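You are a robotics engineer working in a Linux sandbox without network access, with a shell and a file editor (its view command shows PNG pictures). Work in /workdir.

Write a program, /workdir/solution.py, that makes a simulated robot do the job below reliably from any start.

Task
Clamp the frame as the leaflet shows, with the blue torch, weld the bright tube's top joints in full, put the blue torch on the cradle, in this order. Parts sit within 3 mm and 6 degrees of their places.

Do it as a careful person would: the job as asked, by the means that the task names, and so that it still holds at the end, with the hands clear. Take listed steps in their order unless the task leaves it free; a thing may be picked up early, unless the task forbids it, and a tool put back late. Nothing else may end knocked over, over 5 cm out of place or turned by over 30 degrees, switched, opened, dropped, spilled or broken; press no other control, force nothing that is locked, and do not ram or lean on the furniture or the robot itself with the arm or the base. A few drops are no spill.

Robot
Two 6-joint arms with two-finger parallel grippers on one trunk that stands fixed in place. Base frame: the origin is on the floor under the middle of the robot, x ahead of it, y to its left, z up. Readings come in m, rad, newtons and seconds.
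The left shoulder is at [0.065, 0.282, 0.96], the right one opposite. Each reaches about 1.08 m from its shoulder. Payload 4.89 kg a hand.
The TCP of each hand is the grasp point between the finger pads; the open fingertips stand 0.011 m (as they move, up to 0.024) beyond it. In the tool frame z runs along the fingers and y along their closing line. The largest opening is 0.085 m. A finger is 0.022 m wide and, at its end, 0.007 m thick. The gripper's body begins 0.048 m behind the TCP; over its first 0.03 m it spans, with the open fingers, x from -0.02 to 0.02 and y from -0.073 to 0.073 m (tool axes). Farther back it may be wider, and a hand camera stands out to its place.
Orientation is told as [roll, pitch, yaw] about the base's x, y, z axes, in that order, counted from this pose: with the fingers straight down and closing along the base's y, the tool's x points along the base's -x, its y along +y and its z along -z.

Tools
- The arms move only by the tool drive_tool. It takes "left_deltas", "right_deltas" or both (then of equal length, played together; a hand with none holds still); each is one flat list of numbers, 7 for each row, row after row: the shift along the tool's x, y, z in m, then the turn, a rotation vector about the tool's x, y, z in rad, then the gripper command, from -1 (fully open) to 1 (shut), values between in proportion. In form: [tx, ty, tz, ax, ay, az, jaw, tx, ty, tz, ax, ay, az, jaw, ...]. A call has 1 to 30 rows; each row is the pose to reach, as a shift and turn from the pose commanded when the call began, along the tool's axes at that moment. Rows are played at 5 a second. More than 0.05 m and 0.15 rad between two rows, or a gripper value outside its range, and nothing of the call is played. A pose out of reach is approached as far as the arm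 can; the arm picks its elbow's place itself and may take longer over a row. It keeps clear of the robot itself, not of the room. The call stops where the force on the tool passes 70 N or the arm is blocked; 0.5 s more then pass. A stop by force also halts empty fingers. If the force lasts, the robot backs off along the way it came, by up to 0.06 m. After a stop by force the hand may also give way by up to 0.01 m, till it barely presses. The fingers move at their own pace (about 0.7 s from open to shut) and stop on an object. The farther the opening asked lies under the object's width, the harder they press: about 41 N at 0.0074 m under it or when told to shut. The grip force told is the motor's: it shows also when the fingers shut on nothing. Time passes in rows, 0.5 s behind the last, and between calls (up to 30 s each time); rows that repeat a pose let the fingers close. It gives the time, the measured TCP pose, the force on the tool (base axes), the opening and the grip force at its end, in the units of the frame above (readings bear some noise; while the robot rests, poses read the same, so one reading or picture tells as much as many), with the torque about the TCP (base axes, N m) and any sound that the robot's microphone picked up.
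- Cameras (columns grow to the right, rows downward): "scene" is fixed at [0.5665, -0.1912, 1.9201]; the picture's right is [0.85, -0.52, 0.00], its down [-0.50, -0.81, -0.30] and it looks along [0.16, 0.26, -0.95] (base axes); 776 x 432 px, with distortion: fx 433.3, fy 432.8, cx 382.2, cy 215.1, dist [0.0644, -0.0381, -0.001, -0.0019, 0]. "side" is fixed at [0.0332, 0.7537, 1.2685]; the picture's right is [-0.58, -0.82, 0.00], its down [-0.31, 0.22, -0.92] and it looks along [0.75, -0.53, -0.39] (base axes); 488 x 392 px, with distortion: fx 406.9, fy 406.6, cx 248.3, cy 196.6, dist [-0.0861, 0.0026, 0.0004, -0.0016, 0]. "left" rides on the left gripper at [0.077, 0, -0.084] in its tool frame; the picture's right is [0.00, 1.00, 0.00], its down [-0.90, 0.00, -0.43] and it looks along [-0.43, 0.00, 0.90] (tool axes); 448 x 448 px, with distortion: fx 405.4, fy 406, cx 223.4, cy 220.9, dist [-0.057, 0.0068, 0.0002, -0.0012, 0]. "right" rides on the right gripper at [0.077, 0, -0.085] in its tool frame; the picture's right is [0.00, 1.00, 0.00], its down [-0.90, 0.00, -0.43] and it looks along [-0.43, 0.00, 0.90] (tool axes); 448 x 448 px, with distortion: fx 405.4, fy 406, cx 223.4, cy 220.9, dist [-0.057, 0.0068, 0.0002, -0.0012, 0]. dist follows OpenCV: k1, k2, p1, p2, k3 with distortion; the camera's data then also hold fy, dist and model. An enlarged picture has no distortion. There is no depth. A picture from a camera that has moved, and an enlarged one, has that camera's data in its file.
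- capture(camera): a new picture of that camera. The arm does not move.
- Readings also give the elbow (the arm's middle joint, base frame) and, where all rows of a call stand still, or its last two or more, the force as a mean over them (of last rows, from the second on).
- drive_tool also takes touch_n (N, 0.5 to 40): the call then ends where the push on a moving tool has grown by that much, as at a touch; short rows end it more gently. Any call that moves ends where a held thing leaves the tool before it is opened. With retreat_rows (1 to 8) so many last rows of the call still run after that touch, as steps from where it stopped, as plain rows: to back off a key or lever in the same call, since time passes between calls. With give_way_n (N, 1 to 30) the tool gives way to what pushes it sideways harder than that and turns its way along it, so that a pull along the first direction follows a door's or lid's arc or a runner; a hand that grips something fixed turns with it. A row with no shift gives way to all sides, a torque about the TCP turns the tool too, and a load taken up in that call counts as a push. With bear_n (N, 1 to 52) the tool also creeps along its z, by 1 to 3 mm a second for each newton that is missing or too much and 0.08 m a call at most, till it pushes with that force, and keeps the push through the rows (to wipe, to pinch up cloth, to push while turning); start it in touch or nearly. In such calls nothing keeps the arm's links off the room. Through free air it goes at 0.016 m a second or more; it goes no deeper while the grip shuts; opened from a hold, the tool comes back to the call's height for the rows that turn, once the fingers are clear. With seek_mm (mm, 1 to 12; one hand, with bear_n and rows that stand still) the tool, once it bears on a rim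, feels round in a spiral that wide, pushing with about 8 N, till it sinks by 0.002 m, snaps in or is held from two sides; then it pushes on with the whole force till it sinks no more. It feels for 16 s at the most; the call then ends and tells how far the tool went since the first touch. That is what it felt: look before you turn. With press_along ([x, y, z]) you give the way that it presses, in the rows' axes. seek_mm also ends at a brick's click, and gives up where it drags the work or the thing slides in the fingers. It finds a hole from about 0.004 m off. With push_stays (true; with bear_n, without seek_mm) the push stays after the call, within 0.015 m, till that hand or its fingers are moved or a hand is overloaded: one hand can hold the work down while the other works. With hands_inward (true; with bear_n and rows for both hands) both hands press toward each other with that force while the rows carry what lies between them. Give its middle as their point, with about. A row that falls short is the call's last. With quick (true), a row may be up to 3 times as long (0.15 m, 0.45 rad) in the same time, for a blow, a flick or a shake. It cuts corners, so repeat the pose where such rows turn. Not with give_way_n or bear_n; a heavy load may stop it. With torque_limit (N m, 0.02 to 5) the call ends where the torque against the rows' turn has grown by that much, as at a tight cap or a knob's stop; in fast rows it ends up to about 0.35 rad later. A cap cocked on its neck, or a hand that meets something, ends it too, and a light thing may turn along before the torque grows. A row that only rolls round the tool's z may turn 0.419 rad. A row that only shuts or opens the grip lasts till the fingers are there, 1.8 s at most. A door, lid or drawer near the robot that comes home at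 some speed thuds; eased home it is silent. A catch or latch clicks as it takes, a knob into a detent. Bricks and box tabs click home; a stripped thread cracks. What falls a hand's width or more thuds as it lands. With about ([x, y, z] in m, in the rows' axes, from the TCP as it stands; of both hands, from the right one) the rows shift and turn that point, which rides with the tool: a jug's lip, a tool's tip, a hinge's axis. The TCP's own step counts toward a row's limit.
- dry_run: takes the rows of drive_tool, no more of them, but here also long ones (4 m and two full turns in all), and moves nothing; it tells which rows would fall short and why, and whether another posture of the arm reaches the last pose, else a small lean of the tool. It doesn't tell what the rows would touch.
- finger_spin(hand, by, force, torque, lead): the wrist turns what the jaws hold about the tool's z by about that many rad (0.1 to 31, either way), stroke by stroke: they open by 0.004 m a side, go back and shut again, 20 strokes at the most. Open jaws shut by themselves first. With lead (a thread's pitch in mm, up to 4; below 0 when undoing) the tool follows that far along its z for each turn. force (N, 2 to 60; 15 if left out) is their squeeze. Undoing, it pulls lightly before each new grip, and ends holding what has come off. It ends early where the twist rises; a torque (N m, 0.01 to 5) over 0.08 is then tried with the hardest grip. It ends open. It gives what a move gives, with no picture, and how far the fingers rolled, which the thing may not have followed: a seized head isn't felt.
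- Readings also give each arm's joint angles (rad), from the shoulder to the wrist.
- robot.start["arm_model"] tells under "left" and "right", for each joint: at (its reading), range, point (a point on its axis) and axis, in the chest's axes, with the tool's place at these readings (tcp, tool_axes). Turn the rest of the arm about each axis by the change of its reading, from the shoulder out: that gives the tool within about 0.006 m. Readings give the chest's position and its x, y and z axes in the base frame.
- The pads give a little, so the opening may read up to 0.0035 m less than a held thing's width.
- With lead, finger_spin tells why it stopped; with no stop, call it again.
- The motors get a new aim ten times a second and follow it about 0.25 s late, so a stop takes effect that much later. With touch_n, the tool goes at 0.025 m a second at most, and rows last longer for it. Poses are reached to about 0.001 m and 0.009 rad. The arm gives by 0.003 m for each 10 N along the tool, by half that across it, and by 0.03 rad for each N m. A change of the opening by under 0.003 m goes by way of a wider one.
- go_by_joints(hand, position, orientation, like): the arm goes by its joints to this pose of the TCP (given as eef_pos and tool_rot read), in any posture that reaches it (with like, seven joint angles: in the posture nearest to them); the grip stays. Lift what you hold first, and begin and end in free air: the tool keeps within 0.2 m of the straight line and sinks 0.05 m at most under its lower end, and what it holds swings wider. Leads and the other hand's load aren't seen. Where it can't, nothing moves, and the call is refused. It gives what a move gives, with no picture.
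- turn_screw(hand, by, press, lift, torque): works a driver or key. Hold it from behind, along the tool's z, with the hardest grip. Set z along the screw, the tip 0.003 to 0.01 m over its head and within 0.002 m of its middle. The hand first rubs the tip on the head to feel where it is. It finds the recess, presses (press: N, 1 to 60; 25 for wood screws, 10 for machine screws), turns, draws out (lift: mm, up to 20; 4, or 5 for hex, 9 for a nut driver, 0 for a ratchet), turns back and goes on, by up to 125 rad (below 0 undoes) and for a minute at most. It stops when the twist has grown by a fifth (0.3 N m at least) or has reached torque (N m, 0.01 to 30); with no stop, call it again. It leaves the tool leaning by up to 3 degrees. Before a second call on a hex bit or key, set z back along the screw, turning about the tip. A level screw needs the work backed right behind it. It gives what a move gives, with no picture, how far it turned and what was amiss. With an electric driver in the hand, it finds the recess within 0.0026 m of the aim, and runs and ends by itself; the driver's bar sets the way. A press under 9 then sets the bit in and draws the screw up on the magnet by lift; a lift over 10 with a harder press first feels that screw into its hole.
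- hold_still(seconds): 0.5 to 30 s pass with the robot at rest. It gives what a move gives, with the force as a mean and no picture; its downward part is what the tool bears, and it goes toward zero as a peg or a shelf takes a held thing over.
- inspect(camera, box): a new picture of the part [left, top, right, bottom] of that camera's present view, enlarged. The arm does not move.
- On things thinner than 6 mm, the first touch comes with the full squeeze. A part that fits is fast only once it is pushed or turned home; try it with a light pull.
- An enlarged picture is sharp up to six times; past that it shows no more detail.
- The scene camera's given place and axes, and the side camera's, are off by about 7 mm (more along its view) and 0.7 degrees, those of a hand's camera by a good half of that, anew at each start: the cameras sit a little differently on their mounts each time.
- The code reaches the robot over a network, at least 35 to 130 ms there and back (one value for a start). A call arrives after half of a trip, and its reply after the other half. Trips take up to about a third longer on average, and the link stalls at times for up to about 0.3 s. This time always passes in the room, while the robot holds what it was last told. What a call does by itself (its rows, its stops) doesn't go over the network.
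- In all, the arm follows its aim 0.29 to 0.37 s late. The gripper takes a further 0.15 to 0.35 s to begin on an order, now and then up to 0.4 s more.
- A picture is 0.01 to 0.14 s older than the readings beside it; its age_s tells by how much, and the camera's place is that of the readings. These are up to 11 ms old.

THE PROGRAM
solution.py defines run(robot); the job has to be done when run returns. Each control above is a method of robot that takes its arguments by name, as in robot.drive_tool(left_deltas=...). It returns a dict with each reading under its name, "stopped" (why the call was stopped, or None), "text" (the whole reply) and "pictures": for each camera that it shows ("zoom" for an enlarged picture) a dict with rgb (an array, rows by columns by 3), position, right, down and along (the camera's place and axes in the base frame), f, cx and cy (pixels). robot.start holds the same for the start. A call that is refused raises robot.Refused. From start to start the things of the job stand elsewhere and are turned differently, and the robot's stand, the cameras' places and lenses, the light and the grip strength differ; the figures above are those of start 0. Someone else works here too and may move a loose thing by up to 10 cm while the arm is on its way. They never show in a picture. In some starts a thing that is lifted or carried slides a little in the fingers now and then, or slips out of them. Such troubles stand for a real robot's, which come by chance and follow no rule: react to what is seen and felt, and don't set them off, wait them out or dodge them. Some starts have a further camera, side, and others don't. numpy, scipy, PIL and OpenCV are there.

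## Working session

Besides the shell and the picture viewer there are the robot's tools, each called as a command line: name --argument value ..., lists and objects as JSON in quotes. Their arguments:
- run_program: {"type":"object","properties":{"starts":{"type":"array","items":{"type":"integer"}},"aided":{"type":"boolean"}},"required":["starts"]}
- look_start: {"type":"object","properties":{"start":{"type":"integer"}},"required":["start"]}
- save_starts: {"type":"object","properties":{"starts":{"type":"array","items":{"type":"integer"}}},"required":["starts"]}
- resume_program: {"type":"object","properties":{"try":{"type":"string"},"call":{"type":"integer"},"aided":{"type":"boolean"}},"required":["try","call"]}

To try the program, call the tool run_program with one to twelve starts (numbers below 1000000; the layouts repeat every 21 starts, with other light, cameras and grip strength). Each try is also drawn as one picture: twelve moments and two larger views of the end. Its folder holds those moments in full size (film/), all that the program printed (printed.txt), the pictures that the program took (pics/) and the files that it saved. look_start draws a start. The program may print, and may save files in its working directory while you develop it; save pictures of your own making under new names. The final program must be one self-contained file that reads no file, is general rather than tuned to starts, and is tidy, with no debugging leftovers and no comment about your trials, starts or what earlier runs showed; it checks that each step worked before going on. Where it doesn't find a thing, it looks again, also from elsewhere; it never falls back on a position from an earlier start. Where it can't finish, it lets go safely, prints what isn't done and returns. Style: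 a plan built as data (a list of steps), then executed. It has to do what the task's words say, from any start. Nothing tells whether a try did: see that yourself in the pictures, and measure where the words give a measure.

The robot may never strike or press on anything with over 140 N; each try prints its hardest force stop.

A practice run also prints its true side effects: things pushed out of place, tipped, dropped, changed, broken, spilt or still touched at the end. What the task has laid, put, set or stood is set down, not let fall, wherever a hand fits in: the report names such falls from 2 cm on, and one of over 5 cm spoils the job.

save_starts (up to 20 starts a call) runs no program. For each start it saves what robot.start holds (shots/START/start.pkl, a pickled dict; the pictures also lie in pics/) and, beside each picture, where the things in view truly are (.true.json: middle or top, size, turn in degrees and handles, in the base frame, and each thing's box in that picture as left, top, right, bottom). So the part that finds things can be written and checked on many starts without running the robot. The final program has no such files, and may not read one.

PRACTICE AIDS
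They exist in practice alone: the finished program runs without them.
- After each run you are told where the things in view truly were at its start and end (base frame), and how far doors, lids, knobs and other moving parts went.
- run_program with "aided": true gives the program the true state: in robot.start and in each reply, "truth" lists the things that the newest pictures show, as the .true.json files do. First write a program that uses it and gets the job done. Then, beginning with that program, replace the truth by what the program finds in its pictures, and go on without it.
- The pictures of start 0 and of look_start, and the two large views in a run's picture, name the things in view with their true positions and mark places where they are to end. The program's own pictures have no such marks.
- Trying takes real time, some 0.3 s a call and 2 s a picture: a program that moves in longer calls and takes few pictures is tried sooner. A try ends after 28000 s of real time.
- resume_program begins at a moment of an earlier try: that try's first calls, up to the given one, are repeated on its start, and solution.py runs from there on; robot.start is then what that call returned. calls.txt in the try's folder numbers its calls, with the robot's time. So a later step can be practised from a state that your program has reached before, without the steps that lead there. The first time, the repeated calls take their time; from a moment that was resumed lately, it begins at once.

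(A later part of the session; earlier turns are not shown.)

run_program --starts '[10,11,12,13,14,15,16,17,18,19,20]' --aided false

```text
start 10: the program ran to its end; ended at 771 s after 243 calls; force stops 0; side effects: none; picture: runs/026_start10/film.png
truly, at the start (base frame, m): yellow nest middle [0.712, 0.259, 0.754], turned 1.0 degrees; yellow nest middle [0.992, 0.233, 0.756], turned -170.0 degrees; yellow nest middle [0.899, 0.349, 0.756], turned -11.0 degrees; yellow nest middle [0.787, -0.17, 0.756], turned 156.0 degrees; dark beam middle [0.982, 0.533, 0.752], turned 162.0 degrees; dark beam middle [0.974, 0.425, 0.752], turned -9.0 degrees; bright tube middle [0.761, 0.387, 0.752], turned 9.0 degrees; blue torch middle [0.925, -0.259, 0.806], turned -90.0 degrees; cradle top [0.925, -0.27, 0.813], turned -90.0 degrees; left fixture clamp lever middle [0.817, 0.313, 0.833], turned to 60.0 degrees (shut 0.0, open 60.0); right fixture clamp arm middle [0.817, -0.018, 0.861], turned to 80.0 degrees (shut -2.0, open 82.0); right fixture clamp lever middle [0.817, -0.113, 0.833], turned to 60.0 degrees (shut 0.0, open 60.0); left fixture clamp arm middle [0.817, 0.218, 0.861], turned to 80.0 degrees (shut -2.0, open 82.0)
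truly, at the end (base frame, m): yellow nest middle [0.712, 0.259, 0.754], turned 1.0 degrees; yellow nest middle [0.923, 0.025, 0.776], turned 90.0 degrees; yellow nest middle [0.767, 0.175, 0.776], turned -90.0 degrees; yellow nest middle [0.922, 0.175, 0.776], turned 90.0 degrees; dark beam middle [0.982, 0.533, 0.752], turned 162.0 degrees; dark beam middle [0.974, 0.425, 0.752], turned -9.0 degrees; bright tube middle [0.761, 0.387, 0.752], turned 9.0 degrees; blue torch middle [0.925, -0.259, 0.806], turned -90.0 degrees; cradle top [0.925, -0.27, 0.813], turned -90.0 degrees; left fixture clamp arm middle [0.817, 0.218, 0.861], turned to 80.0 degrees (shut -2.0, open 82.0); left fixture clamp lever middle [0.817, 0.313, 0.833], turned to 60.0 degrees (shut 0.0, open 60.0); right fixture clamp arm middle [0.817, -0.018, 0.861], turned to 80.0 degrees (shut -2.0, open 82.0); right fixture clamp lever middle [0.817, -0.113, 0.833], turned to 60.0 degrees (shut 0.0, open 60.0)
truly, parts that move: left fixture clamp lever turns from 0 (shut) to 60 (open) degrees: 60 at the start, 60 to 60 on the way, 60 at the end; right fixture clamp arm turns from -2 (shut) to 82 (open) degrees: 80 at the start, 80 to 80 on the way, 80 at the end; right fixture clamp lever turns from 0 (shut) to 60 (open) degrees: 60 at the start, 60 to 60 on the way, 60 at the end; left fixture clamp arm turns from -2 (shut) to 82 (open) degrees: 80 at the start, 80 to 80 on the way, 80 at the end; blue torch trigger slides from 0 (shut) to 5 (open) mm: -0 at the start, -0 to -0 on the way, -0 at the end; orange welder switch turns from 0 (shut) to 90 (open) degrees: 90 at the start, 90 to 90 on the way, 90 at the end; orange welder dial turns from -120 (shut) to 120 (open) degrees: -0 at the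 start, -0 to -0 on the way, -0 at the end
seat the far left nest: the fingers did not close well on the nest
seat the near right nest: no hand can take a nest
seat the near right nest: no hand can take a nest
seat the near right nest: no hand can take a nest
seat the near right nest: no hand can take a nest
seat the near right nest: no hand can take a nest
seat the near right nest: no hand can take a nest
NOT DONE

start 11: the program ran to its end; ended at 1089 s after 448 calls; force stops 0; side effects: none; picture: runs/026_start11/film.png
truly, at the start (base frame, m): yellow nest middle [0.684, 0.209, 0.754], turned 115.0 degrees; yellow nest middle [0.799, 0.237, 0.756], turned 10.0 degrees; yellow nest middle [0.635, -0.296, 0.756], turned -1.0 degrees; yellow nest middle [0.85, -0.245, 0.756], turned 175.0 degrees; dark beam middle [0.95, 0.241, 0.752], turned -169.0 degrees; dark beam middle [0.956, 0.325, 0.752], turned 10.0 degrees; bright tube middle [0.765, 0.432, 0.752], turned -121.0 degrees; blue torch middle [0.925, -0.359, 0.806], turned -90.0 degrees; cradle top [0.925, -0.37, 0.813], turned -90.0 degrees; right fixture clamp lever middle [0.817, -0.213, 0.833], turned to 60.0 degrees (shut 0.0, open 60.0); right fixture clamp arm middle [0.817, -0.118, 0.861], turned to 80.0 degrees (shut -2.0, open 82.0); left fixture clamp arm middle [0.817, 0.118, 0.861], turned to 80.0 degrees (shut -2.0, open 82.0); left fixture clamp lever middle [0.817, 0.213, 0.833], turned to 60.0 degrees (shut 0.0, open 60.0); blue torch trigger middle [0.925, -0.34, 0.853], slid to -0.0 (shut 0.0, open 0.005)
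truly, at the end (base frame, m): yellow nest middle [0.767, 0.075, 0.776], turned -90.0 degrees; yellow nest middle [0.923, 0.075, 0.776], turned 90.0 degrees; yellow nest middle [0.923, -0.075, 0.776], turned 90.0 degrees; yellow nest middle [0.767, -0.075, 0.776], turned -90.0 degrees; dark beam middle [0.845, -0.075, 0.79], turned 0.0 degrees; dark beam middle [0.845, 0.075, 0.79], turned -180.0 degrees; bright tube middle [0.87, 0.0, 0.79], turned -90.0 degrees; blue torch middle [0.926, -0.357, 0.806], turned -90.0 degrees; cradle top [0.925, -0.37, 0.813], turned -90.0 degrees
truly, parts that move: right fixture clamp lever turns from 0 (shut) to 60 (open) degrees: 60 at the start, -0 to 60 on the way, 0 at the end; right fixture clamp arm turns from -2 (shut) to 82 (open) degrees: 80 at the start, 0 to 80 on the way, 0 at the end; left fixture clamp arm turns from -2 (shut) to 82 (open) degrees: 80 at the start, 0 to 80 on the way, 0 at the end; left fixture clamp lever turns from 0 (shut) to 60 (open) degrees: 60 at the start, -0 to 60 on the way, 0 at the end; blue torch trigger slides from 0 (shut) to 5 (open) mm: -0 at the start, -0 to -0 on the way, -0 at the end; orange welder switch turns from 0 (shut) to 90 (open) degrees: 90 at the start, 90 to 90 on the way, 90 at the end; orange welder dial turns from -120 (shut) to 120 (open) degrees: -0 at the start, -0 to -0 on the way, -0 at the end
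== end   call 448 t 1089 real 1961

start 12: the program ran to its end; ended at 924 s after 390 calls; force stops 0; side effects: none; picture: runs/026_start12/film.png
truly, at the start (base frame, m): yellow nest middle [0.654, 0.344, 0.756], turned 108.0 degrees; yellow nest middle [0.634, -0.051, 0.754], turned 35.0 degrees; yellow nest middle [0.75, -0.242, 0.756], turned -101.0 degrees; yellow nest middle [0.812, -0.361, 0.756], turned -152.0 degrees; dark beam middle [0.906, 0.192, 0.752], turned 174.0 degrees; dark beam middle [0.955, 0.458, 0.752], turned 74.0 degrees; bright tube middle [0.741, 0.234, 0.752], turned 54.0 degrees; blue torch middle [0.925, -0.359, 0.806], turned -90.0 degrees; cradle top [0.925, -0.37, 0.813], turned -90.0 degrees; left fixture clamp arm middle [0.817, 0.118, 0.861], turned to 80.0 degrees (shut -2.0, open 82.0); left fixture clamp lever middle [0.817, 0.213, 0.833], turned to 60.0 degrees (shut 0.0, open 60.0); right fixture clamp lever middle [0.817, -0.213, 0.833], turned to 60.0 degrees (shut 0.0, open 60.0); right fixture clamp arm middle [0.817, -0.118, 0.861], turned to 80.0 degrees (shut -2.0, open 82.0)
truly, at the end (base frame, m): yellow nest middle [0.923, 0.075, 0.776], turned 90.0 degrees; yellow nest middle [0.767, -0.075, 0.776], turned -90.0 degrees; yellow nest middle [0.767, 0.075, 0.776], turned -90.0 degrees; yellow nest middle [0.923, -0.075, 0.776], turned 90.0 degrees; dark beam middle [0.845, 0.075, 0.79], turned 0.0 degrees; dark beam middle [0.846, -0.074, 0.79], turned -180.0 degrees; bright tube middle [0.87, 0.0, 0.79], turned 90.0 degrees; blue torch middle [0.926, -0.358, 0.806], turned -90.0 degrees; cradle top [0.925, -0.37, 0.813], turned -90.0 degrees
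truly, parts that move: left fixture clamp arm turns from -2 (shut) to 82 (open) degrees: 80 at the start, 0 to 80 on the way, 0 at the end; left fixture clamp lever turns from 0 (shut) to 60 (open) degrees: 60 at the start, -0 to 60 on the way, 0 at the end; right fixture clamp lever turns from 0 (shut) to 60 (open) degrees: 60 at the start, -0 to 60 on the way, 0 at the end; right fixture clamp arm turns from -2 (shut) to 82 (open) degrees: 80 at the start, 0 to 80 on the way, 0 at the end; blue torch trigger slides from 0 (shut) to 5 (open) mm: -0 at the start, -0 to -0 on the way, -0 at the end; orange welder switch turns from 0 (shut) to 90 (open) degrees: 90 at the start, 90 to 90 on the way, 90 at the end; orange welder dial turns from -120 (shut) to 120 (open) degrees: -0 at the start, -0 to -0 on the way, -0 at the end
lay the right beam in its nests: the beam cannot be put in its place as it is held
== end   call 390 t 924 real 1707

start 13: the program ran to its end; ended at 1057 s after 434 calls; force stops 0; side effects: none; picture: runs/026_start13/film.png
truly, at the start (base frame, m): yellow nest middle [0.643, 0.198, 0.754], turned -56.0 degrees; yellow nest middle [0.749, -0.25, 0.756], turned -143.0 degrees; yellow nest middle [0.854, -0.231, 0.756], turned 49.0 degrees; yellow nest middle [0.714, -0.379, 0.756], turned -123.0 degrees; dark beam middle [0.9, 0.282, 0.752], turned -151.0 degrees; dark beam middle [0.894, 0.429, 0.752], turned 22.0 degrees; bright tube middle [0.743, 0.338, 0.752], turned -88.0 degrees; blue torch middle [0.925, -0.359, 0.806], turned -90.0 degrees; cradle top [0.925, -0.37, 0.813], turned -90.0 degrees; right fixture clamp lever middle [0.817, -0.213, 0.833], turned to 60.0 degrees (shut 0.0, open 60.0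); blue torch trigger middle [0.925, -0.34, 0.853], slid to -0.0 (shut 0.0, open 0.005); right fixture clamp arm middle [0.817, -0.118, 0.861], turned to 80.0 degrees (shut -2.0, open 82.0); left fixture clamp arm middle [0.817, 0.118, 0.861], turned to 80.0 degrees (shut -2.0, open 82.0); left fixture clamp lever middle [0.817, 0.213, 0.833], turned to 60.0 degrees (shut 0.0, open 60.0)
truly, at the end (base frame, m): yellow nest middle [0.767, -0.075, 0.776], turned -90.0 degrees; yellow nest middle [0.923, -0.075, 0.776], turned 90.0 degrees; yellow nest middle [0.768, 0.075, 0.776], turned -90.0 degrees; yellow nest middle [0.923, 0.075, 0.776], turned 90.0 degrees; dark beam middle [0.844, -0.076, 0.79], turned 0.0 degrees; dark beam middle [0.845, 0.076, 0.79], turned 0.0 degrees; bright tube middle [0.87, 0.002, 0.79], turned -90.0 degrees; blue torch middle [0.925, -0.357, 0.806], turned -90.0 degrees; cradle top [0.925, -0.37, 0.813], turned -90.0 degrees
truly, parts that move: right fixture clamp lever turns from 0 (shut) to 60 (open) degrees: 60 at the start, -0 to 60 on the way, 0 at the end; blue torch trigger slides from 0 (shut) to 5 (open) mm: -0 at the start, -0 to 0.3 on the way, -0 at the end; right fixture clamp arm turns from -2 (shut) to 82 (open) degrees: 80 at the start, 0 to 80 on the way, 0 at the end; left fixture clamp arm turns from -2 (shut) to 82 (open) degrees: 80 at the start, 0 to 80 on the way, 0 at the end; left fixture clamp lever turns from 0 (shut) to 60 (open) degrees: 60 at the start, -0 to 60 on the way, 0 at the end; orange welder switch turns from 0 (shut) to 90 (open) degrees: 90 at the start, 90 to 90 on the way, 90 at the end; orange welder dial turns from -120 (shut) to 120 (open) degrees: -0 at the start, -0 to -0 on the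 way, -0 at the end
== end   call 434 t 1057 real 1862

start 14: the program ran to its end; ended at 801 s after 348 calls; force stops 0; side effects: none; picture: runs/026_start14/film.png
truly, at the start (base frame, m): yellow nest middle [0.676, 0.232, 0.757], turned 0.0 degrees; yellow nest middle [0.636, 0.141, 0.757], turned 88.0 degrees; yellow nest middle [0.837, -0.294, 0.756], turned -82.0 degrees; yellow nest middle [0.797, -0.182, 0.756], turned -82.0 degrees; dark beam middle [0.903, 0.317, 0.752], turned 155.0 degrees; dark beam middle [0.897, 0.511, 0.752], turned 106.0 degrees; bright tube middle [0.7, 0.36, 0.752], turned 177.0 degrees; blue torch middle [0.925, -0.259, 0.806], turned -90.0 degrees; cradle top [0.925, -0.27, 0.813], turned -90.0 degrees; left fixture clamp arm middle [0.817, 0.218, 0.861], turned to 80.0 degrees (shut -2.0, open 82.0); left fixture clamp lever middle [0.817, 0.313, 0.833], turned to 60.0 degrees (shut 0.0, open 60.0); right fixture clamp lever middle [0.817, -0.113, 0.833], turned to 60.0 degrees (shut 0.0, open 60.0); right fixture clamp arm middle [0.817, -0.018, 0.861], turned to 80.0 degrees (shut -2.0, open 82.0)
truly, at the end (base frame, m): yellow nest middle [0.923, 0.025, 0.776], turned 90.0 degrees; yellow nest middle [0.922, 0.175, 0.776], turned 90.0 degrees; yellow nest middle [0.767, 0.025, 0.776], turned -90.0 degrees; yellow nest middle [0.767, 0.175, 0.776], turned -90.0 degrees; dark beam middle [0.846, 0.026, 0.79], turned 0.0 degrees; dark beam middle [0.845, 0.175, 0.79], turned 0.0 degrees; bright tube middle [0.87, 0.1, 0.79], turned 90.0 degrees; blue torch middle [0.926, -0.258, 0.806], turned -90.0 degrees; cradle top [0.925, -0.27, 0.813], turned -90.0 degrees
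truly, parts that move: left fixture clamp arm turns from -2 (shut) to 82 (open) degrees: 80 at the start, 0 to 80 on the way, 0 at the end; left fixture clamp lever turns from 0 (shut) to 60 (open) degrees: 60 at the start, -0 to 60 on the way, 0 at the end; right fixture clamp lever turns from 0 (shut) to 60 (open) degrees: 60 at the start, -0 to 60 on the way, 0 at the end; right fixture clamp arm turns from -2 (shut) to 82 (open) degrees: 80 at the start, 0 to 80 on the way, 0 at the end; blue torch trigger slides from 0 (shut) to 5 (open) mm: -0 at the start, -0 to 0.5 on the way, -0 at the end; orange welder switch turns from 0 (shut) to 90 (open) degrees: 90 at the start, 90 to 90 on the way, 90 at the end; orange welder dial turns from -120 (shut) to 120 (open) degrees: -0 at the start, -0 to -0 on the way, -0 at the end
== end   call 348 t 801 real 1509

start 15: the program ran to its end; ended at 908 s after 379 calls; force stops 0; side effects: none; picture: runs/026_start15/film.png
truly, at the start (base frame, m): yellow nest middle [0.637, 0.111, 0.757], turned 92.0 degrees; yellow nest middle [0.806, 0.279, 0.756], turned 64.0 degrees; yellow nest middle [0.741, -0.226, 0.756], turned -140.0 degrees; yellow nest middle [0.817, -0.36, 0.756], turned 56.0 degrees; dark beam middle [1.047, 0.158, 0.752], turned -88.0 degrees; dark beam middle [0.875, 0.426, 0.752], turned 140.0 degrees; bright tube middle [0.684, 0.308, 0.752], turned -156.0 degrees; blue torch middle [0.925, -0.359, 0.806], turned -90.0 degrees; cradle top [0.925, -0.37, 0.813], turned -90.0 degrees; left fixture clamp arm middle [0.817, 0.118, 0.861], turned to 80.0 degrees (shut -2.0, open 82.0); left fixture clamp lever middle [0.817, 0.213, 0.833], turned to 60.0 degrees (shut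 0.0, open 60.0); right fixture clamp lever middle [0.817, -0.213, 0.833], turned to 60.0 degrees (shut 0.0, open 60.0); right fixture clamp arm middle [0.817, -0.118, 0.861], turned to 80.0 degrees (shut -2.0, open 82.0); blue torch trigger middle [0.925, -0.34, 0.853], slid to -0.0 (shut 0.0, open 0.005)
truly, at the end (base frame, m): yellow nest middle [0.923, 0.075, 0.776], turned 90.0 degrees; yellow nest middle [0.767, 0.075, 0.776], turned -90.0 degrees; yellow nest middle [0.767, -0.075, 0.776], turned -90.0 degrees; yellow nest middle [0.923, -0.075, 0.776], turned 90.0 degrees; dark beam middle [0.845, 0.074, 0.79], turned 0.0 degrees; dark beam middle [0.844, -0.076, 0.79], turned 180.0 degrees; bright tube middle [0.87, -0.002, 0.79], turned -90.0 degrees; blue torch middle [0.925, -0.359, 0.806], turned -90.0 degrees; cradle top [0.925, -0.37, 0.813], turned -90.0 degrees
truly, parts that move: left fixture clamp arm turns from -2 (shut) to 82 (open) degrees: 80 at the start, 0 to 80 on the way, 0 at the end; left fixture clamp lever turns from 0 (shut) to 60 (open) degrees: 60 at the start, -0 to 60 on the way, 0 at the end; right fixture clamp lever turns from 0 (shut) to 60 (open) degrees: 60 at the start, -0 to 60 on the way, 0 at the end; right fixture clamp arm turns from -2 (shut) to 82 (open) degrees: 80 at the start, 0 to 80 on the way, 0 at the end; blue torch trigger slides from 0 (shut) to 5 (open) mm: -0 at the start, -0 to -0 on the way, -0 at the end; orange welder switch turns from 0 (shut) to 90 (open) degrees: 90 at the start, 90 to 90 on the way, 90 at the end; orange welder dial turns from -120 (shut) to 120 (open) degrees: -0 at the start, -0 to -0 on the way, -0 at the end
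lay the left beam in its nests: the beam has moved
== end   call 379 t 908 real 1778

start 16: the program ran to its end; ended at 819 s after 341 calls; force stops 0; side effects: none; picture: runs/026_start16/film.png
truly, at the start (base frame, m): yellow nest middle [0.975, 0.225, 0.756], turned -86.0 degrees; yellow nest middle [0.676, -0.008, 0.757], turned 0.0 degrees; yellow nest middle [0.71, -0.204, 0.756], turned -177.0 degrees; yellow nest middle [0.767, -0.367, 0.756], turned 107.0 degrees; dark beam middle [1.019, 0.28, 0.752], turned -2.0 degrees; dark beam middle [0.889, 0.394, 0.752], turned -32.0 degrees; bright tube middle [0.797, 0.209, 0.752], turned -91.0 degrees; blue torch middle [0.925, -0.409, 0.806], turned -90.0 degrees; cradle top [0.925, -0.42, 0.813], turned -90.0 degrees; left fixture clamp arm middle [0.817, 0.068, 0.861], turned to 80.0 degrees (shut -2.0, open 82.0); left fixture clamp lever middle [0.817, 0.163, 0.833], turned to 60.0 degrees (shut 0.0, open 60.0); right fixture clamp arm middle [0.817, -0.168, 0.861], turned to 80.0 degrees (shut -2.0, open 82.0); right fixture clamp lever middle [0.817, -0.263, 0.833], turned to 60.0 degrees (shut 0.0, open 60.0)
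truly, at the end (base frame, m): yellow nest middle [0.767, 0.025, 0.776], turned -90.0 degrees; yellow nest middle [0.923, 0.025, 0.776], turned 90.0 degrees; yellow nest middle [0.767, -0.125, 0.776], turned -90.0 degrees; yellow nest middle [0.923, -0.125, 0.776], turned 90.0 degrees; dark beam middle [0.844, -0.125, 0.79], turned 0.0 degrees; dark beam middle [0.845, 0.025, 0.79], turned 0.0 degrees; bright tube middle [0.871, -0.05, 0.79], turned -90.0 degrees; blue torch middle [0.926, -0.406, 0.806], turned -90.0 degrees; cradle top [0.925, -0.42, 0.813], turned -90.0 degrees
truly, parts that move: left fixture clamp arm turns from -2 (shut) to 82 (open) degrees: 80 at the start, 0 to 80 on the way, 0 at the end; left fixture clamp lever turns from 0 (shut) to 60 (open) degrees: 60 at the start, -0 to 60 on the way, 0 at the end; right fixture clamp arm turns from -2 (shut) to 82 (open) degrees: 80 at the start, 0 to 80 on the way, 0 at the end; right fixture clamp lever turns from 0 (shut) to 60 (open) degrees: 60 at the start, -0 to 60 on the way, 0 at the end; blue torch trigger slides from 0 (shut) to 5 (open) mm: -0 at the start, -0 to -0 on the way, -0 at the end; orange welder switch turns from 0 (shut) to 90 (open) degrees: 90 at the start, 90 to 90 on the way, 90 at the end; orange welder dial turns from -120 (shut) to 120 (open) degrees: -0 at the start, -0 to -0 on the way, -0 at the end
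== end   call 341 t 819 real 1555

start 17: the program ran to its end; ended at 912 s after 377 calls; force stops 0; side effects: none; picture: runs/026_start17/film.png
truly, at the start (base frame, m): yellow nest middle [0.637, 0.127, 0.754], turned 2.0 degrees; yellow nest middle [0.636, -0.066, 0.754], turned 30.0 degrees; yellow nest middle [0.693, -0.208, 0.756], turned -147.0 degrees; yellow nest middle [0.82, -0.239, 0.756], turned 0.0 degrees; dark beam middle [0.92, 0.22, 0.752], turned 176.0 degrees; dark beam middle [0.694, 0.368, 0.752], turned 61.0 degrees; bright tube middle [0.843, 0.479, 0.752], turned -47.0 degrees; blue torch middle [0.925, -0.359, 0.806], turned -90.0 degrees; cradle top [0.925, -0.37, 0.813], turned -90.0 degrees; right fixture clamp arm middle [0.817, -0.118, 0.861], turned to 80.0 degrees (shut -2.0, open 82.0); right fixture clamp lever middle [0.817, -0.213, 0.833], turned to 60.0 degrees (shut 0.0, open 60.0); left fixture clamp arm middle [0.817, 0.118, 0.861], turned to 80.0 degrees (shut -2.0, open 82.0); left fixture clamp lever middle [0.817, 0.213, 0.833], turned to 60.0 degrees (shut 0.0, open 60.0)
truly, at the end (base frame, m): yellow nest middle [0.767, 0.075, 0.776], turned -90.0 degrees; yellow nest middle [0.923, -0.075, 0.776], turned 90.0 degrees; yellow nest middle [0.923, 0.075, 0.776], turned 90.0 degrees; yellow nest middle [0.767, -0.075, 0.776], turned -90.0 degrees; dark beam middle [0.846, 0.076, 0.79], turned 180.0 degrees; dark beam middle [0.845, -0.075, 0.79], turned 0.0 degrees; bright tube middle [0.87, 0.001, 0.79], turned -90.0 degrees; blue torch middle [0.926, -0.358, 0.806], turned -90.0 degrees; cradle top [0.925, -0.37, 0.813], turned -90.0 degrees
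truly, parts that move: right fixture clamp arm turns from -2 (shut) to 82 (open) degrees: 80 at the start, 0 to 80 on the way, 0 at the end; right fixture clamp lever turns from 0 (shut) to 60 (open) degrees: 60 at the start, -0 to 60 on the way, 0 at the end; left fixture clamp arm turns from -2 (shut) to 82 (open) degrees: 80 at the start, 0 to 80 on the way, 0 at the end; left fixture clamp lever turns from 0 (shut) to 60 (open) degrees: 60 at the start, -0 to 60 on the way, 0 at the end; blue torch trigger slides from 0 (shut) to 5 (open) mm: -0 at the start, -0 to -0 on the way, -0 at the end; orange welder switch turns from 0 (shut) to 90 (open) degrees: 90 at the start, 90 to 90 on the way, 90 at the end; orange welder dial turns from -120 (shut) to 120 (open) degrees: -0 at the start, -0 to -0 on the way, -0 at the end
lay the bright tube in its saddles: the tube has moved
== end   call 377 t 912 real 1718

start 18: the program ran to its end; ended at 776 s after 343 calls; force stops 0; side effects: none; picture: runs/026_start18/film.png
truly, at the start (base frame, m): yellow nest middle [0.936, 0.461, 0.756], turned -100.0 degrees; yellow nest middle [0.742, -0.174, 0.756], turned 78.0 degrees; yellow nest middle [0.726, 0.002, 0.757], turned 0.0 degrees; yellow nest middle [0.816, -0.16, 0.756], turned 108.0 degrees; dark beam middle [0.959, 0.32, 0.752], turned -3.0 degrees; dark beam middle [0.905, 0.389, 0.752], turned 170.0 degrees; bright tube middle [0.749, 0.291, 0.752], turned 47.0 degrees; blue torch middle [0.975, -0.309, 0.806], turned -90.0 degrees; cradle top [0.975, -0.32, 0.813], turned -90.0 degrees; right fixture clamp lever middle [0.867, -0.163, 0.833], turned to 60.0 degrees (shut 0.0, open 60.0); right fixture clamp arm middle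 [0.867, -0.068, 0.861], turned to 80.0 degrees (shut -2.0, open 82.0); left fixture clamp arm middle [0.867, 0.168, 0.861], turned to 80.0 degrees (shut -2.0, open 82.0); left fixture clamp lever middle [0.867, 0.263, 0.833], turned to 60.0 degrees (shut 0.0, open 60.0); blue torch trigger middle [0.975, -0.29, 0.853], slid to -0.0 (shut 0.0, open 0.005)
truly, at the end (base frame, m): yellow nest middle [0.817, -0.025, 0.776], turned -90.0 degrees; yellow nest middle [0.973, 0.125, 0.776], turned 90.0 degrees; yellow nest middle [0.817, 0.125, 0.776], turned -90.0 degrees; yellow nest middle [0.973, -0.025, 0.776], turned 90.0 degrees; dark beam middle [0.896, 0.125, 0.79], turned 0.0 degrees; dark beam middle [0.894, -0.025, 0.79], turned 180.0 degrees; bright tube middle [0.921, 0.05, 0.79], turned 90.0 degrees; blue torch middle [0.975, -0.309, 0.806], turned -91.0 degrees; cradle top [0.975, -0.32, 0.813], turned -90.0 degrees
truly, parts that move: right fixture clamp lever turns from 0 (shut) to 60 (open) degrees: 60 at the start, -0 to 60 on the way, 0 at the end; right fixture clamp arm turns from -2 (shut) to 82 (open) degrees: 80 at the start, 0 to 80 on the way, 0 at the end; left fixture clamp arm turns from -2 (shut) to 82 (open) degrees: 80 at the start, 0 to 80 on the way, 0 at the end; left fixture clamp lever turns from 0 (shut) to 60 (open) degrees: 60 at the start, -0 to 60 on the way, 0 at the end; blue torch trigger slides from 0 (shut) to 5 (open) mm: -0 at the start, -0 to -0 on the way, -0 at the end; orange welder switch turns from 0 (shut) to 90 (open) degrees: 90 at the start, 90 to 90 on the way, 90 at the end; orange welder dial turns from -120 (shut) to 120 (open) degrees: -0 at the start, -0 to -0 on the way, -0 at the end
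== end   call 343 t 776 real 1546

start 19: the program ran to its end; ended at 526 s after 192 calls; force stops 0; side effects: none; picture: runs/026_start19/film.png
truly, at the start (base frame, m): yellow nest middle [1.021, 0.218, 0.756], turned -8.0 degrees; yellow nest middle [1.016, -0.005, 0.756], turned -48.0 degrees; yellow nest middle [0.795, -0.304, 0.756], turned -155.0 degrees; yellow nest middle [0.702, -0.239, 0.756], turned -26.0 degrees; dark beam middle [0.868, 0.477, 0.752], turned 160.0 degrees; dark beam middle [0.959, 0.375, 0.752], turned 6.0 degrees; bright tube middle [0.758, 0.218, 0.752], turned 154.0 degrees; blue torch middle [0.925, -0.359, 0.806], turned -90.0 degrees; cradle top [0.925, -0.37, 0.813], turned -90.0 degrees; right fixture clamp lever middle [0.817, -0.213, 0.833], turned to 60.0 degrees (shut 0.0, open 60.0); left fixture clamp lever middle [0.817, 0.213, 0.833], turned to 60.0 degrees (shut 0.0, open 60.0); left fixture clamp arm middle [0.817, 0.118, 0.861], turned to 80.0 degrees (shut -2.0, open 82.0); right fixture clamp arm middle [0.817, -0.118, 0.861], turned to 80.0 degrees (shut -2.0, open 82.0); blue torch trigger middle [0.925, -0.34, 0.853], slid to -0.0 (shut 0.0, open 0.005)
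truly, at the end (base frame, m): yellow nest middle [0.767, 0.075, 0.776], turned -90.0 degrees; yellow nest middle [1.016, -0.005, 0.756], turned -48.0 degrees; yellow nest middle [0.923, -0.075, 0.776], turned 90.0 degrees; yellow nest middle [0.922, 0.075, 0.776], turned 90.0 degrees; dark beam middle [0.868, 0.477, 0.752], turned 160.0 degrees; dark beam middle [0.959, 0.375, 0.752], turned 6.0 degrees; bright tube middle [0.758, 0.218, 0.752], turned 154.0 degrees; blue torch middle [0.925, -0.359, 0.806], turned -90.0 degrees; cradle top [0.925, -0.37, 0.813], turned -90.0 degrees; left fixture clamp arm middle [0.817, 0.118, 0.861], turned to 80.0 degrees (shut -2.0, open 82.0); right fixture clamp arm middle [0.817, -0.118, 0.861], turned to 80.0 degrees (shut -2.0, open 82.0); left fixture clamp lever middle [0.817, 0.213, 0.833], turned to 60.0 degrees (shut 0.0, open 60.0); right fixture clamp lever middle [0.817, -0.213, 0.833], turned to 60.0 degrees (shut 0.0, open 60.0); leaflet middle [1.187, 0.183, 0.872], turned -95.0 degrees; blue torch trigger middle [0.925, -0.34, 0.853], slid to -0.0 (shut 0.0, open 0.005); orange welder switch middle [1.158, -0.294, 0.88], turned to 90.0 degrees (shut 0.0, open 90.0)
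truly, parts that move: right fixture clamp lever turns from 0 (shut) to 60 (open) degrees: 60 at the start, 60 to 60 on the way, 60 at the end; left fixture clamp lever turns from 0 (shut) to 60 (open) degrees: 60 at the start, 60 to 60 on the way, 60 at the end; left fixture clamp arm turns from -2 (shut) to 82 (open) degrees: 80 at the start, 80 to 80 on the way, 80 at the end; right fixture clamp arm turns from -2 (shut) to 82 (open) degrees: 80 at the start, 80 to 80 on the way, 80 at the end; blue torch trigger slides from 0 (shut) to 5 (open) mm: -0 at the start, -0 to -0 on the way, -0 at the end; orange welder switch turns from 0 (shut) to 90 (open) degrees: 90 at the start, 90 to 90 on the way, 90 at the end; orange welder dial turns from -120 (shut) to 120 (open) degrees: -0 at the start, -0 to -0 on the way, -0 at the end
seat the near right nest: no hand can take a nest
seat the near right nest: no hand can take a nest
seat the near right nest: no hand can take a nest
seat the near right nest: no hand can take a nest
seat the near right nest: no hand can take a nest
seat the near right nest: no hand can take a nest
NOT DONE

start 20: the program ran to its end; ended at 555 s after 233 calls; force stops 0; side effects: h side1 is still touched; picture: runs/026_start20/film.png
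truly, at the start (base frame, m): yellow nest middle [0.7, 0.143, 0.754], turned -75.0 degrees; yellow nest middle [1.019, -0.099, 0.756], turned -5.0 degrees; yellow nest middle [0.749, -0.292, 0.756], turned -153.0 degrees; yellow nest middle [0.837, -0.322, 0.756], turned 48.0 degrees; dark beam middle [0.721, 0.305, 0.752], turned -81.0 degrees; dark beam middle [0.938, 0.188, 0.752], turned 28.0 degrees; bright tube middle [0.874, 0.302, 0.752], turned 163.0 degrees; blue torch middle [0.925, -0.409, 0.806], turned -90.0 degrees; cradle top [0.925, -0.42, 0.813], turned -90.0 degrees; left fixture clamp lever middle [0.817, 0.163, 0.833], turned to 60.0 degrees (shut 0.0, open 60.0); left fixture clamp arm middle [0.817, 0.068, 0.861], turned to 80.0 degrees (shut -2.0, open 82.0); right fixture clamp lever middle [0.817, -0.263, 0.833], turned to 60.0 degrees (shut 0.0, open 60.0); right fixture clamp arm middle [0.817, -0.168, 0.861], turned to 80.0 degrees (shut -2.0, open 82.0); blue torch trigger middle [0.925, -0.39, 0.853], slid to -0.0 (shut 0.0, open 0.005)
truly, at the end (base frame, m): yellow nest middle [0.767, 0.025, 0.776], turned -90.0 degrees; yellow nest middle [0.768, -0.125, 0.776], turned -90.0 degrees; yellow nest middle [0.923, 0.025, 0.776], turned 90.0 degrees; yellow nest middle [0.923, -0.125, 0.776], turned 90.0 degrees; dark beam middle [0.721, 0.305, 0.752], turned -81.0 degrees; dark beam middle [0.832, -0.051, 0.817], turned 0.0 degrees; bright tube middle [0.874, 0.302, 0.752], turned 163.0 degrees; blue torch middle [0.925, -0.409, 0.806], turned -90.0 degrees; cradle top [0.925, -0.42, 0.813], turned -90.0 degrees; left fixture clamp arm middle [0.817, 0.065, 0.861], turned to 75.3 degrees (shut -2.0, open 82.0); right fixture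 clamp arm middle [0.817, -0.168, 0.861], turned to 80.0 degrees (shut -2.0, open 82.0); right fixture clamp lever middle [0.817, -0.263, 0.833], turned to 60.0 degrees (shut 0.0, open 60.0); left fixture clamp lever middle [0.817, 0.162, 0.835], turned to 58.2 degrees (shut 0.0, open 60.0); blue torch trigger middle [0.925, -0.39, 0.853], slid to -0.0 (shut 0.0, open 0.005); leaflet middle [1.221, 0.151, 0.873], turned -78.0 degrees; orange welder switch middle [1.158, -0.344, 0.88], turned to 90.0 degrees (shut 0.0, open 90.0)
truly, parts that move: left fixture clamp lever turns from 0 (shut) to 60 (open) degrees: 60 at the start, 58.2 to 60 on the way, 58.2 at the end; left fixture clamp arm turns from -2 (shut) to 82 (open) degrees: 80 at the start, 75.3 to 80 on the way, 75.3 at the end; right fixture clamp lever turns from 0 (shut) to 60 (open) degrees: 60 at the start, 60 to 60 on the way, 60 at the end; right fixture clamp arm turns from -2 (shut) to 82 (open) degrees: 80 at the start, 80 to 80 on the way, 80 at the end; blue torch trigger slides from 0 (shut) to 5 (open) mm: -0 at the start, -0 to -0 on the way, -0 at the end; orange welder switch turns from 0 (shut) to 90 (open) degrees: 90 at the start, 90 to 90 on the way, 90 at the end; orange welder dial turns from -120 (shut) to 120 (open) degrees: -0 at the start, -0 to -0 on the way, -0 at the end
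lay the right beam in its nests: the beam cannot be put in its place as it is held
lay the right beam in its nests: no place to put the beam down
lay the right beam in its nests: no place to put the beam down
lay the right beam in its nests: no place to put the beam down
lay the right beam in its nests: no place to put the beam down
lay the right beam in its nests: no place to put the beam down
NOT DONE
```

```bash
cd /workdir && cp solution.py sol_026.py && timeout 200 python3 dev/t_beads.py 026 && cp m1.png m2.png; for s in 10 19; do grep -v "off aim\|unmoved" runs/026_start$s/trace.txt | grep -A12 "== 4" | cut -c1-200; done; grep -v "unmoved" runs/026_start20/trace.txt | grep -A40 "== 5" | cut -c1-220
```

```text
== 4 seat the near right nest   call 194 view 73 t 536 real 1014
   examine nest 0.78 984 [ 0.02  0.46 -0.2   0.42 -0.01 -0.12] [-135.52  162.14  -21.22]
seat the near right nest: no hand can take a nest
   examine nest 0.74 984 [ 0.   -0.03  0.11  0.12 -0.18 -0.16] [-135.48  162.14  -21.11]
seat the near right nest: no hand can take a nest
   examine nest 0.76 984 [ 0.01 -0.15 -0.11  0.09 -0.01  0.11] [-135.66  162.13  -21.11]
seat the near right nest: no hand can take a nest
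   examine nest 0.77 984 [-0.03  0.17  0.11 -0.18  0.12  0.01] [-135.47  162.16  -21.12]
seat the near right nest: no hand can take a nest
   examine nest 0.76 984 [-0.12  0.35 -0.33  0.22 -0.    0.08] [-135.38  162.28  -21.6 ]
seat the near right nest: no hand can take a nest
   examine nest 0.78 984 [ 0.04 -0.49  0.31 -0.16 -0.09 -0.1 ] [-135.59  162.24  -21.07]
seat the near right nest: no hand can take a nest
== 4 seat the near right nest   call 137 view 52 t 342 real 662
   examine nest 0.85 1072 [-0.07  1.01  0.19  1.9   1.58  0.16] [173.2   -3.06 -21.51]
seat the near right nest: no hand can take a nest
   examine nest 0.81 1072 [-0.06  0.27  0.07  0.09  0.04 -0.14] [173.43  -3.21 -21.44]
seat the near right nest: no hand can take a nest
   examine nest 0.79 1055 [-0.09 -0.08  0.   -0.06 -0.04  0.06] [173.44  -3.09 -21.44]
seat the near right nest: no hand can take a nest
   examine nest 0.85 1072 [ 0.24 -0.32  0.43 -0.01 -0.01  0.05] [173.05  -3.02 -21.01]
seat the near right nest: no hand can take a nest
   examine nest 0.87 1072 [ 0.01  0.15 -0.21  0.02 -0.03 -0.05] [173.15  -3.13 -21.21]
seat the near right nest: no hand can take a nest
   examine nest 0.79 1055 [ 0.1   0.13  0.07 -0.07  0.04  0.  ] [173.15  -3.3  -21.15]
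seat the near right nest: no hand can take a nest
== 5 lay the right beam in its nests   call 214 view 76 t 508 real 949
   off aim right [ 0.6  -1.9   0.4   0.11  0.11 -0.23] [-0.63  0.1   0.28 -0.   -0.    0.  ] [-0.6  0.5  0.4] 518.9
   off aim left [ 2.7  -0.6  -1.53 -0.3  -0.09 -0.24] [ 1.15 -1.57  1.96 -0.04  0.14 -0.  ] [-0.6  0.4  0.1] 525.4
   off aim left [ 0.31  2.57  1.12  0.28 -0.19  0.17] [ 3.04 -1.99  0.88 -0.25  0.08 -0.17] [-0.4  0.1  0.3] 528.6
   examine beam 0.86 902 [-0.02 -0.76 -0.02 -0.01 -0.02 -0.03] [ 93.99 237.22 -19.53]
  transfer left stage 0.4 25.0 41.0 [ -3.15   0.    17.85 179.32   0.    15.69]
   off aim left [-6.3  -2.69  0.36  0.18  0.36  0.05] [ 3.38  0.24  1.79  0.01 -0.1  -0.01] [-0.6 -0.1  0.4] 539.5
   off aim left [-2.42  0.64 -0.31  0.07 -0.1   0.02] [-1.03 -1.64  2.03  0.14  0.15  0.02] [ 0.2 -0.1  0.3] 541.0
  grip 24.9 [ 1.7 -0.4  1. ] [-0.06, 0.08, 0.01] [-0.61  0.07  0.31  0.09 -0.04 -0.09]
  load 1 0.89 200 [-2.25 -0.29 -5.71 -0.11 -4.68  0.19] [3.88 0.16 1.52 0.67 1.42 0.23]
lay the right beam in its nests: the beam cannot be put in its place as it is held
lay the right beam in its nests: no place to put the beam down
lay the right beam in its nests: no place to put the beam down
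lay the right beam in its nests: no place to put the beam down
lay the right beam in its nests: no place to put the beam down
lay the right beam in its nests: no place to put the beam down
NOT DONE
```

View /workdir/m2.png

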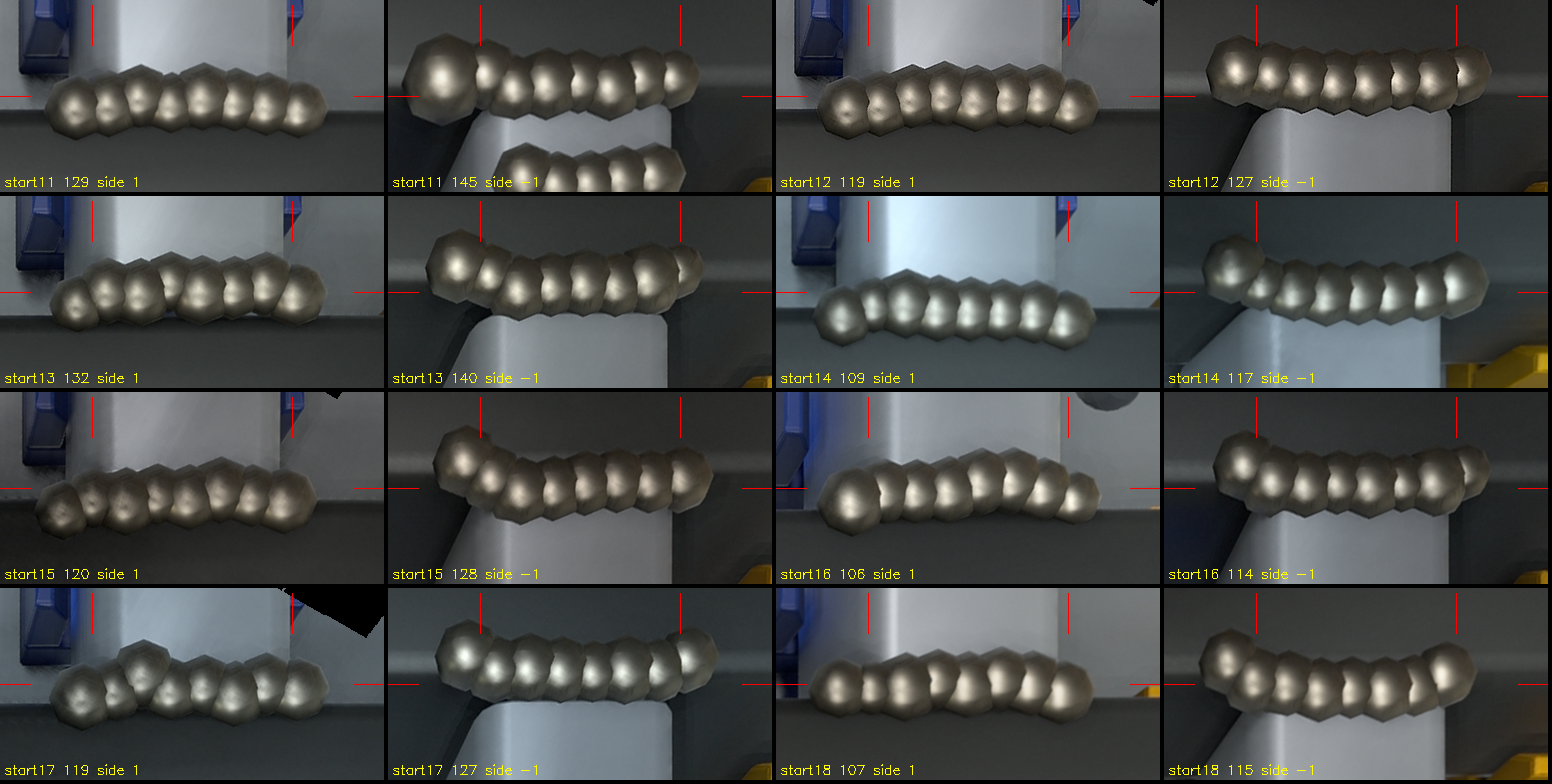

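```bash
cd /workdir && grep -v "unmoved" runs/026_start11/trace.txt | grep -A32 "== 13" | cut -c1-200; grep -v "off aim" runs/026_start13/trace.txt | grep -A30 "== 7" | grep -v "unmoved nest\|unmoved torch" | cut -c1-160;  for s in 11 12 13 14 15 16 17 18; do echo $s $(grep "  slid\|  passed" runs/026_start$s/trace.txt | tr -d '\n'); done
```

```text
== 13 weld the right joint   call 377 view 130 t 925 real 1657
   off aim left [ 0.6   0.5   4.3  -0.06 -0.    0.17] [-0.26 -0.08 -1.25 -0.   -0.19 -0.22] [-0.4  0.5  0.1] 932.0
   off aim left [-0.27  2.05 -2.16 -0.08  0.13 -0.12] [ 0.15  0.27  1.76 -0.05 -0.19 -0.1 ] [-0.2  0.  -0.6] 938.2
  load 2 0.78 605 [ 0.32  0.29  0.18  0.32 -0.53 -0.48] [0.12 0.16 0.16 0.3  0.08 0.25]
   off aim left [-1.13 -1.36 -1.36 -0.15  0.19  0.2 ] [-0.03  1.7   0.25 -0.1  -0.1  -0.18] [ 0.1 -0.8  0.4] 942.6
  nozzle 2 0.69 [-0.24 -0.85 -0.71 -0.31  0.49 -0.08]
   off aim left [-0.04  2.06  0.44 -0.06  0.09 -0.16] [-0.22 -1.21 -0.62 -0.06  0.02 -0.02] [0.7 0.6 0.3] 956.8
  slid -0.05
  start [-16.6   -3.74  11.29] -15.2 [ 0.  0.  0.  0.  0. 75.] [0.9 0.4 0.5]
   [drive_tool t=968.0] heard: click, click
   off aim right [ 0.46 -1.6  -0.93 -0.22 -0.25  0.14] [ 0.4  -0.08  0.39 -0.05  0.02  0.02] [ 0.2  0.6 -3.7] 968.0
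  passed 4 -6.0
   off aim left [ 0.6  -1.9   0.8   0.29 -0.17 -0.11] [ 0.03  0.17  0.18 -0.19 -0.04  0.02] [-0.6  0.1  0.1] 974.7
   off aim right [-1.25  2.2   0.93 -0.07 -0.07  0.04] [ 0.73 -1.21 -0.26 -0.2  -0.16  0.12] [-0.2 -0.5 -3.7] 976.5
  bead -1 ([(np.float64(-11.75), np.float64(11.75))], np.False_) 137
   off aim right [ 1.77 -0.39 -1.51  0.22 -0.13 -0.26] [-0.15  0.34  0.38 -0.24 -0.21  0.15] [-0.5 -0.9 -3.6] 988.4
   off aim left [-0.19  4.11 -2.43 -0.04  0.19  0.08] [ 0.93 -1.29  0.19  0.09 -0.29 -0.07] [0.2 0.3 0.5] 993.1
  load 2 0.77 613 [ 1.8   0.4   3.26  0.83 -4.47 -0.79] [0.12 0.19 0.16 0.37 0.09 0.24]
   off aim left [-1.08 -2.63  1.13 -0.18  0.3   0.03] [ 0.8   1.6  -1.51  0.06 -0.16 -0.01] [ 0.4  0.2 -0.2] 997.6
  nozzle 2 0.66 [-0.46 -0.75 -1.06 -0.4   0.52  0.  ]
   off aim left [ 1.89  1.92  0.76 -0.07 -0.06  0.1 ] [-0.19 -0.44 -0.39  0.09 -0.   -0.09] [-0.7 -0.4 -0.5] 1010.5
   off aim left [-2.11 -0.73 -0.04 -0.07 -0.06  0.1 ] [ 1.14  0.9   0.15  0.05 -0.04 -0.02] [-0.8  0.6  0.1] 1012.5
  slid 0.15
  start [-15.52  -3.7   12.06] -14.58 [ 0.    0.    0.    6.28 -6.28 89.84] [ 1.   0.5 -0.5]
   [drive_tool t=1023.5] heard: click, click
  passed 6 0.05
   off aim left [ 2.3   0.3   2.3  -0.11  0.11  0.  ] [-0.42 -0.48 -0.06  0.1  -0.17 -0.12] [ 0.1 -0.3  0.2] 1029.9
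  bead -1 ([], np.False_) 145
== 14 lay the torch on its cradle   call 425 view 146 t 1037 real 1885
   off aim left [ 0.2   1.6  -2.1  -0.29 -0.23 -0.  ] [ 1.01 -0.57  2.03  0.2  -0.02 -0.05] [-0.7 -0.3  0.3] 1041.7
   off aim right [-0.38 -0.93  2.13  0.12  0.2  -0.04] [-0.2   0.34 -1.86  0.07 -0.2  -0.03] [ 0.1  0.2 -2.9] 1044.1
   off aim left [-1.32 -5.2  -2.44  0.19  0.35  0.21] [ 1.15  0.55  0.57 -0.   -0.18 -0.05] [-0.5  0.6 -0.2] 1053.6
  load 2 0.65 797 [ 0.54 -0.17  0.28 -0.1  -0.29 -0.17] [0.13 0.24 0.09 0.43 0.06 0.25]
== 7 lay the bright tube in its saddles   call 287 view 97 t 695 real 1233
   unmoved tube 0.87 385 [ 0.03  0.12 -0.07 -2.07 -0.13 -0.14]
   examine tube 0.79 652 [-0.43  0.02  0.1  -0.   -0.01 -0.05] [-102.82  337.38  -19.41]
  transfer left final 0.8 25.0 41.0 [   3.15    0.     17.85 -179.32   -0.     15.69]
   unmoved tube 0.94 367 [-0.37 -0.04 -0.36  0.19  0.24 -0.03]
  grip 25.1 [-0.6 -0.5  0.7] [0.06, 0.0, 0.02] [-0.79 -1.9  -0.14  0.07 -0.03  0.01]
  load 2 0.81 659 [ 0.42  0.15  0.46  0.25  0.06 -0.3 ] [0.13 0.07 0.12 0.48 0.14 0.11]
  above [0.15 0.18 0.09] [ 0.72 -0.25 26.35] [ 0.4  0.2 -1.9]
  lowered True [0.03 0.18 0.09] [ 0.12  1.55 -0.15] [-0.2 -0.3  0.8] [-0.03, 0.01, 0.02]
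  check 0.75 602 [-0.22 -0.25  0.55 -0.15  0.05 -0.21]
== 8 check the frame   call 316 view 107 t 758 real 1331
   unmoved beam 0.89 403 [-0.92 -0.62 -0.1   0.89  0.18  0.16]
   unmoved beam 0.84 363 [0.1  0.81 0.03 0.1  0.09 0.05]
   unmoved tube 0.87 335 [ 1.72 -0.02  0.11  0.47 -0.12 -0.06]
   unmoved tube 0.73 337 [ 1.86  0.93 -0.08 -1.22 -0.97 -0.03]
   examine tube 0.74 599 [ 1.66 -0.12  0.23 -0.   -0.   -0.2 ] [25.12  1.66 18.73]
== 9 shut the right clamp   call 329 view 115 t 785 real 1374
   lever -1 scene 702.94 0.53 62.0
  lever grip right [   0.    0.  102. -180.    0.    0.] 19.5 [-1.7 -1.3  1. ]
   [drive_tool t=808.2] heard: click
  swung [ -5.5 -18.    1.3] 1
   lever -1 scene 415.35 0.84 2.5
== 10 shut the left clamp   call 340 view 117 t 817 real 1417
   lever 1 scene 713.47 0.28 61.5
  lever grip left [  0.   0. 102.   0. 180.   0.] 19.3 [-0.2  0.8 -0.2]
   [drive_tool t=836.1] heard: click
  swung [-1.4 15.8 -3.2] 2
   lever 1 scene 499.28 0.64 2.5
== 11 take the torch   call 350 view 119 t 845 real 1456
11 slid -0.05 passed 2 -0.1 slid -0.05 passed 4 -6.0 slid 0.15 passed 6 0.05
12 slid -0.1 passed 2 0.05 slid 0.1 passed 4 0.25
13 slid -0.05 passed 2 -0.0 slid -0.15 passed 4 0.1
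14 slid -0.25 passed 2 -0.2 slid -0.1 passed 4 -0.15
15 slide left 41.0 [201.8 158.49 -19.52 -0.01 0. 92.11] [169.91 209.32 -19.52 -0.02 -0. 122.11] [ 26.71 10.01 26.77 -2.84 -167.03 32.47] slid over False 27.1 [-0.5 -2.6 4.2] slid -0.05 passed 2 0.05 slid 0.1 passed 4 0.15
16 slid -0.0 passed 2 -0.15 slid 0.05 passed 4 -0.15
17 slid 0.2 passed 2 0.2 slid -0.1 passed 4 0.05
18 slid -0.4 passed 2 -0.3 slid -0.05 passed 4 -0.5
```

```bash
cd /workdir && grep -h "^  bead" runs/022_*/trace.txt | head -20; timeout 200 python3 dev/t_beads.py 022; grep -n "def torch_over" -A4 runs/022_start1/solution.py; grep -n "^RUN_IN\|^NOZZLE =" runs/022_start1/solution.py
```

```text
  bead 1 ([(np.float64(-6.5), np.float64(-6.0)), (np.float64(11.25), np.float64(11.75))], np.False_) 122
  bead 1 ([(np.float64(11.0), np.float64(11.75))], np.False_) 130
  bead 1 ([(np.float64(-7.25), np.float64(-6.75))], np.False_) 138
  bead 1 ([], np.False_) 146
  bead -1 ([], np.False_) 154
  bead 1 ([], np.False_) 115
  bead -1 ([], np.False_) 123
  bead 1 ([], np.False_) 108
  bead -1 ([], np.True_) 116
  bead 1 ([], np.False_) 150
  bead -1 ([], np.False_) 158
777:    def torch_over(self, side, stance, x, height):
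778-        """The torch's pose with its nozzle at a height over a joint, x along it from its middle."""
779-        return self.bench @ joint_frame(side) @ shift(x) @ stance @ shift(z=height) @ inv(NOZZLE)
780-
781-    def presses(self, hand, torches, obstacles):
367:NOZZLE = shift(148.5, 0, -62.2) @ turn("y", -35)        # at the nozzle's tip, with z up its axis
```

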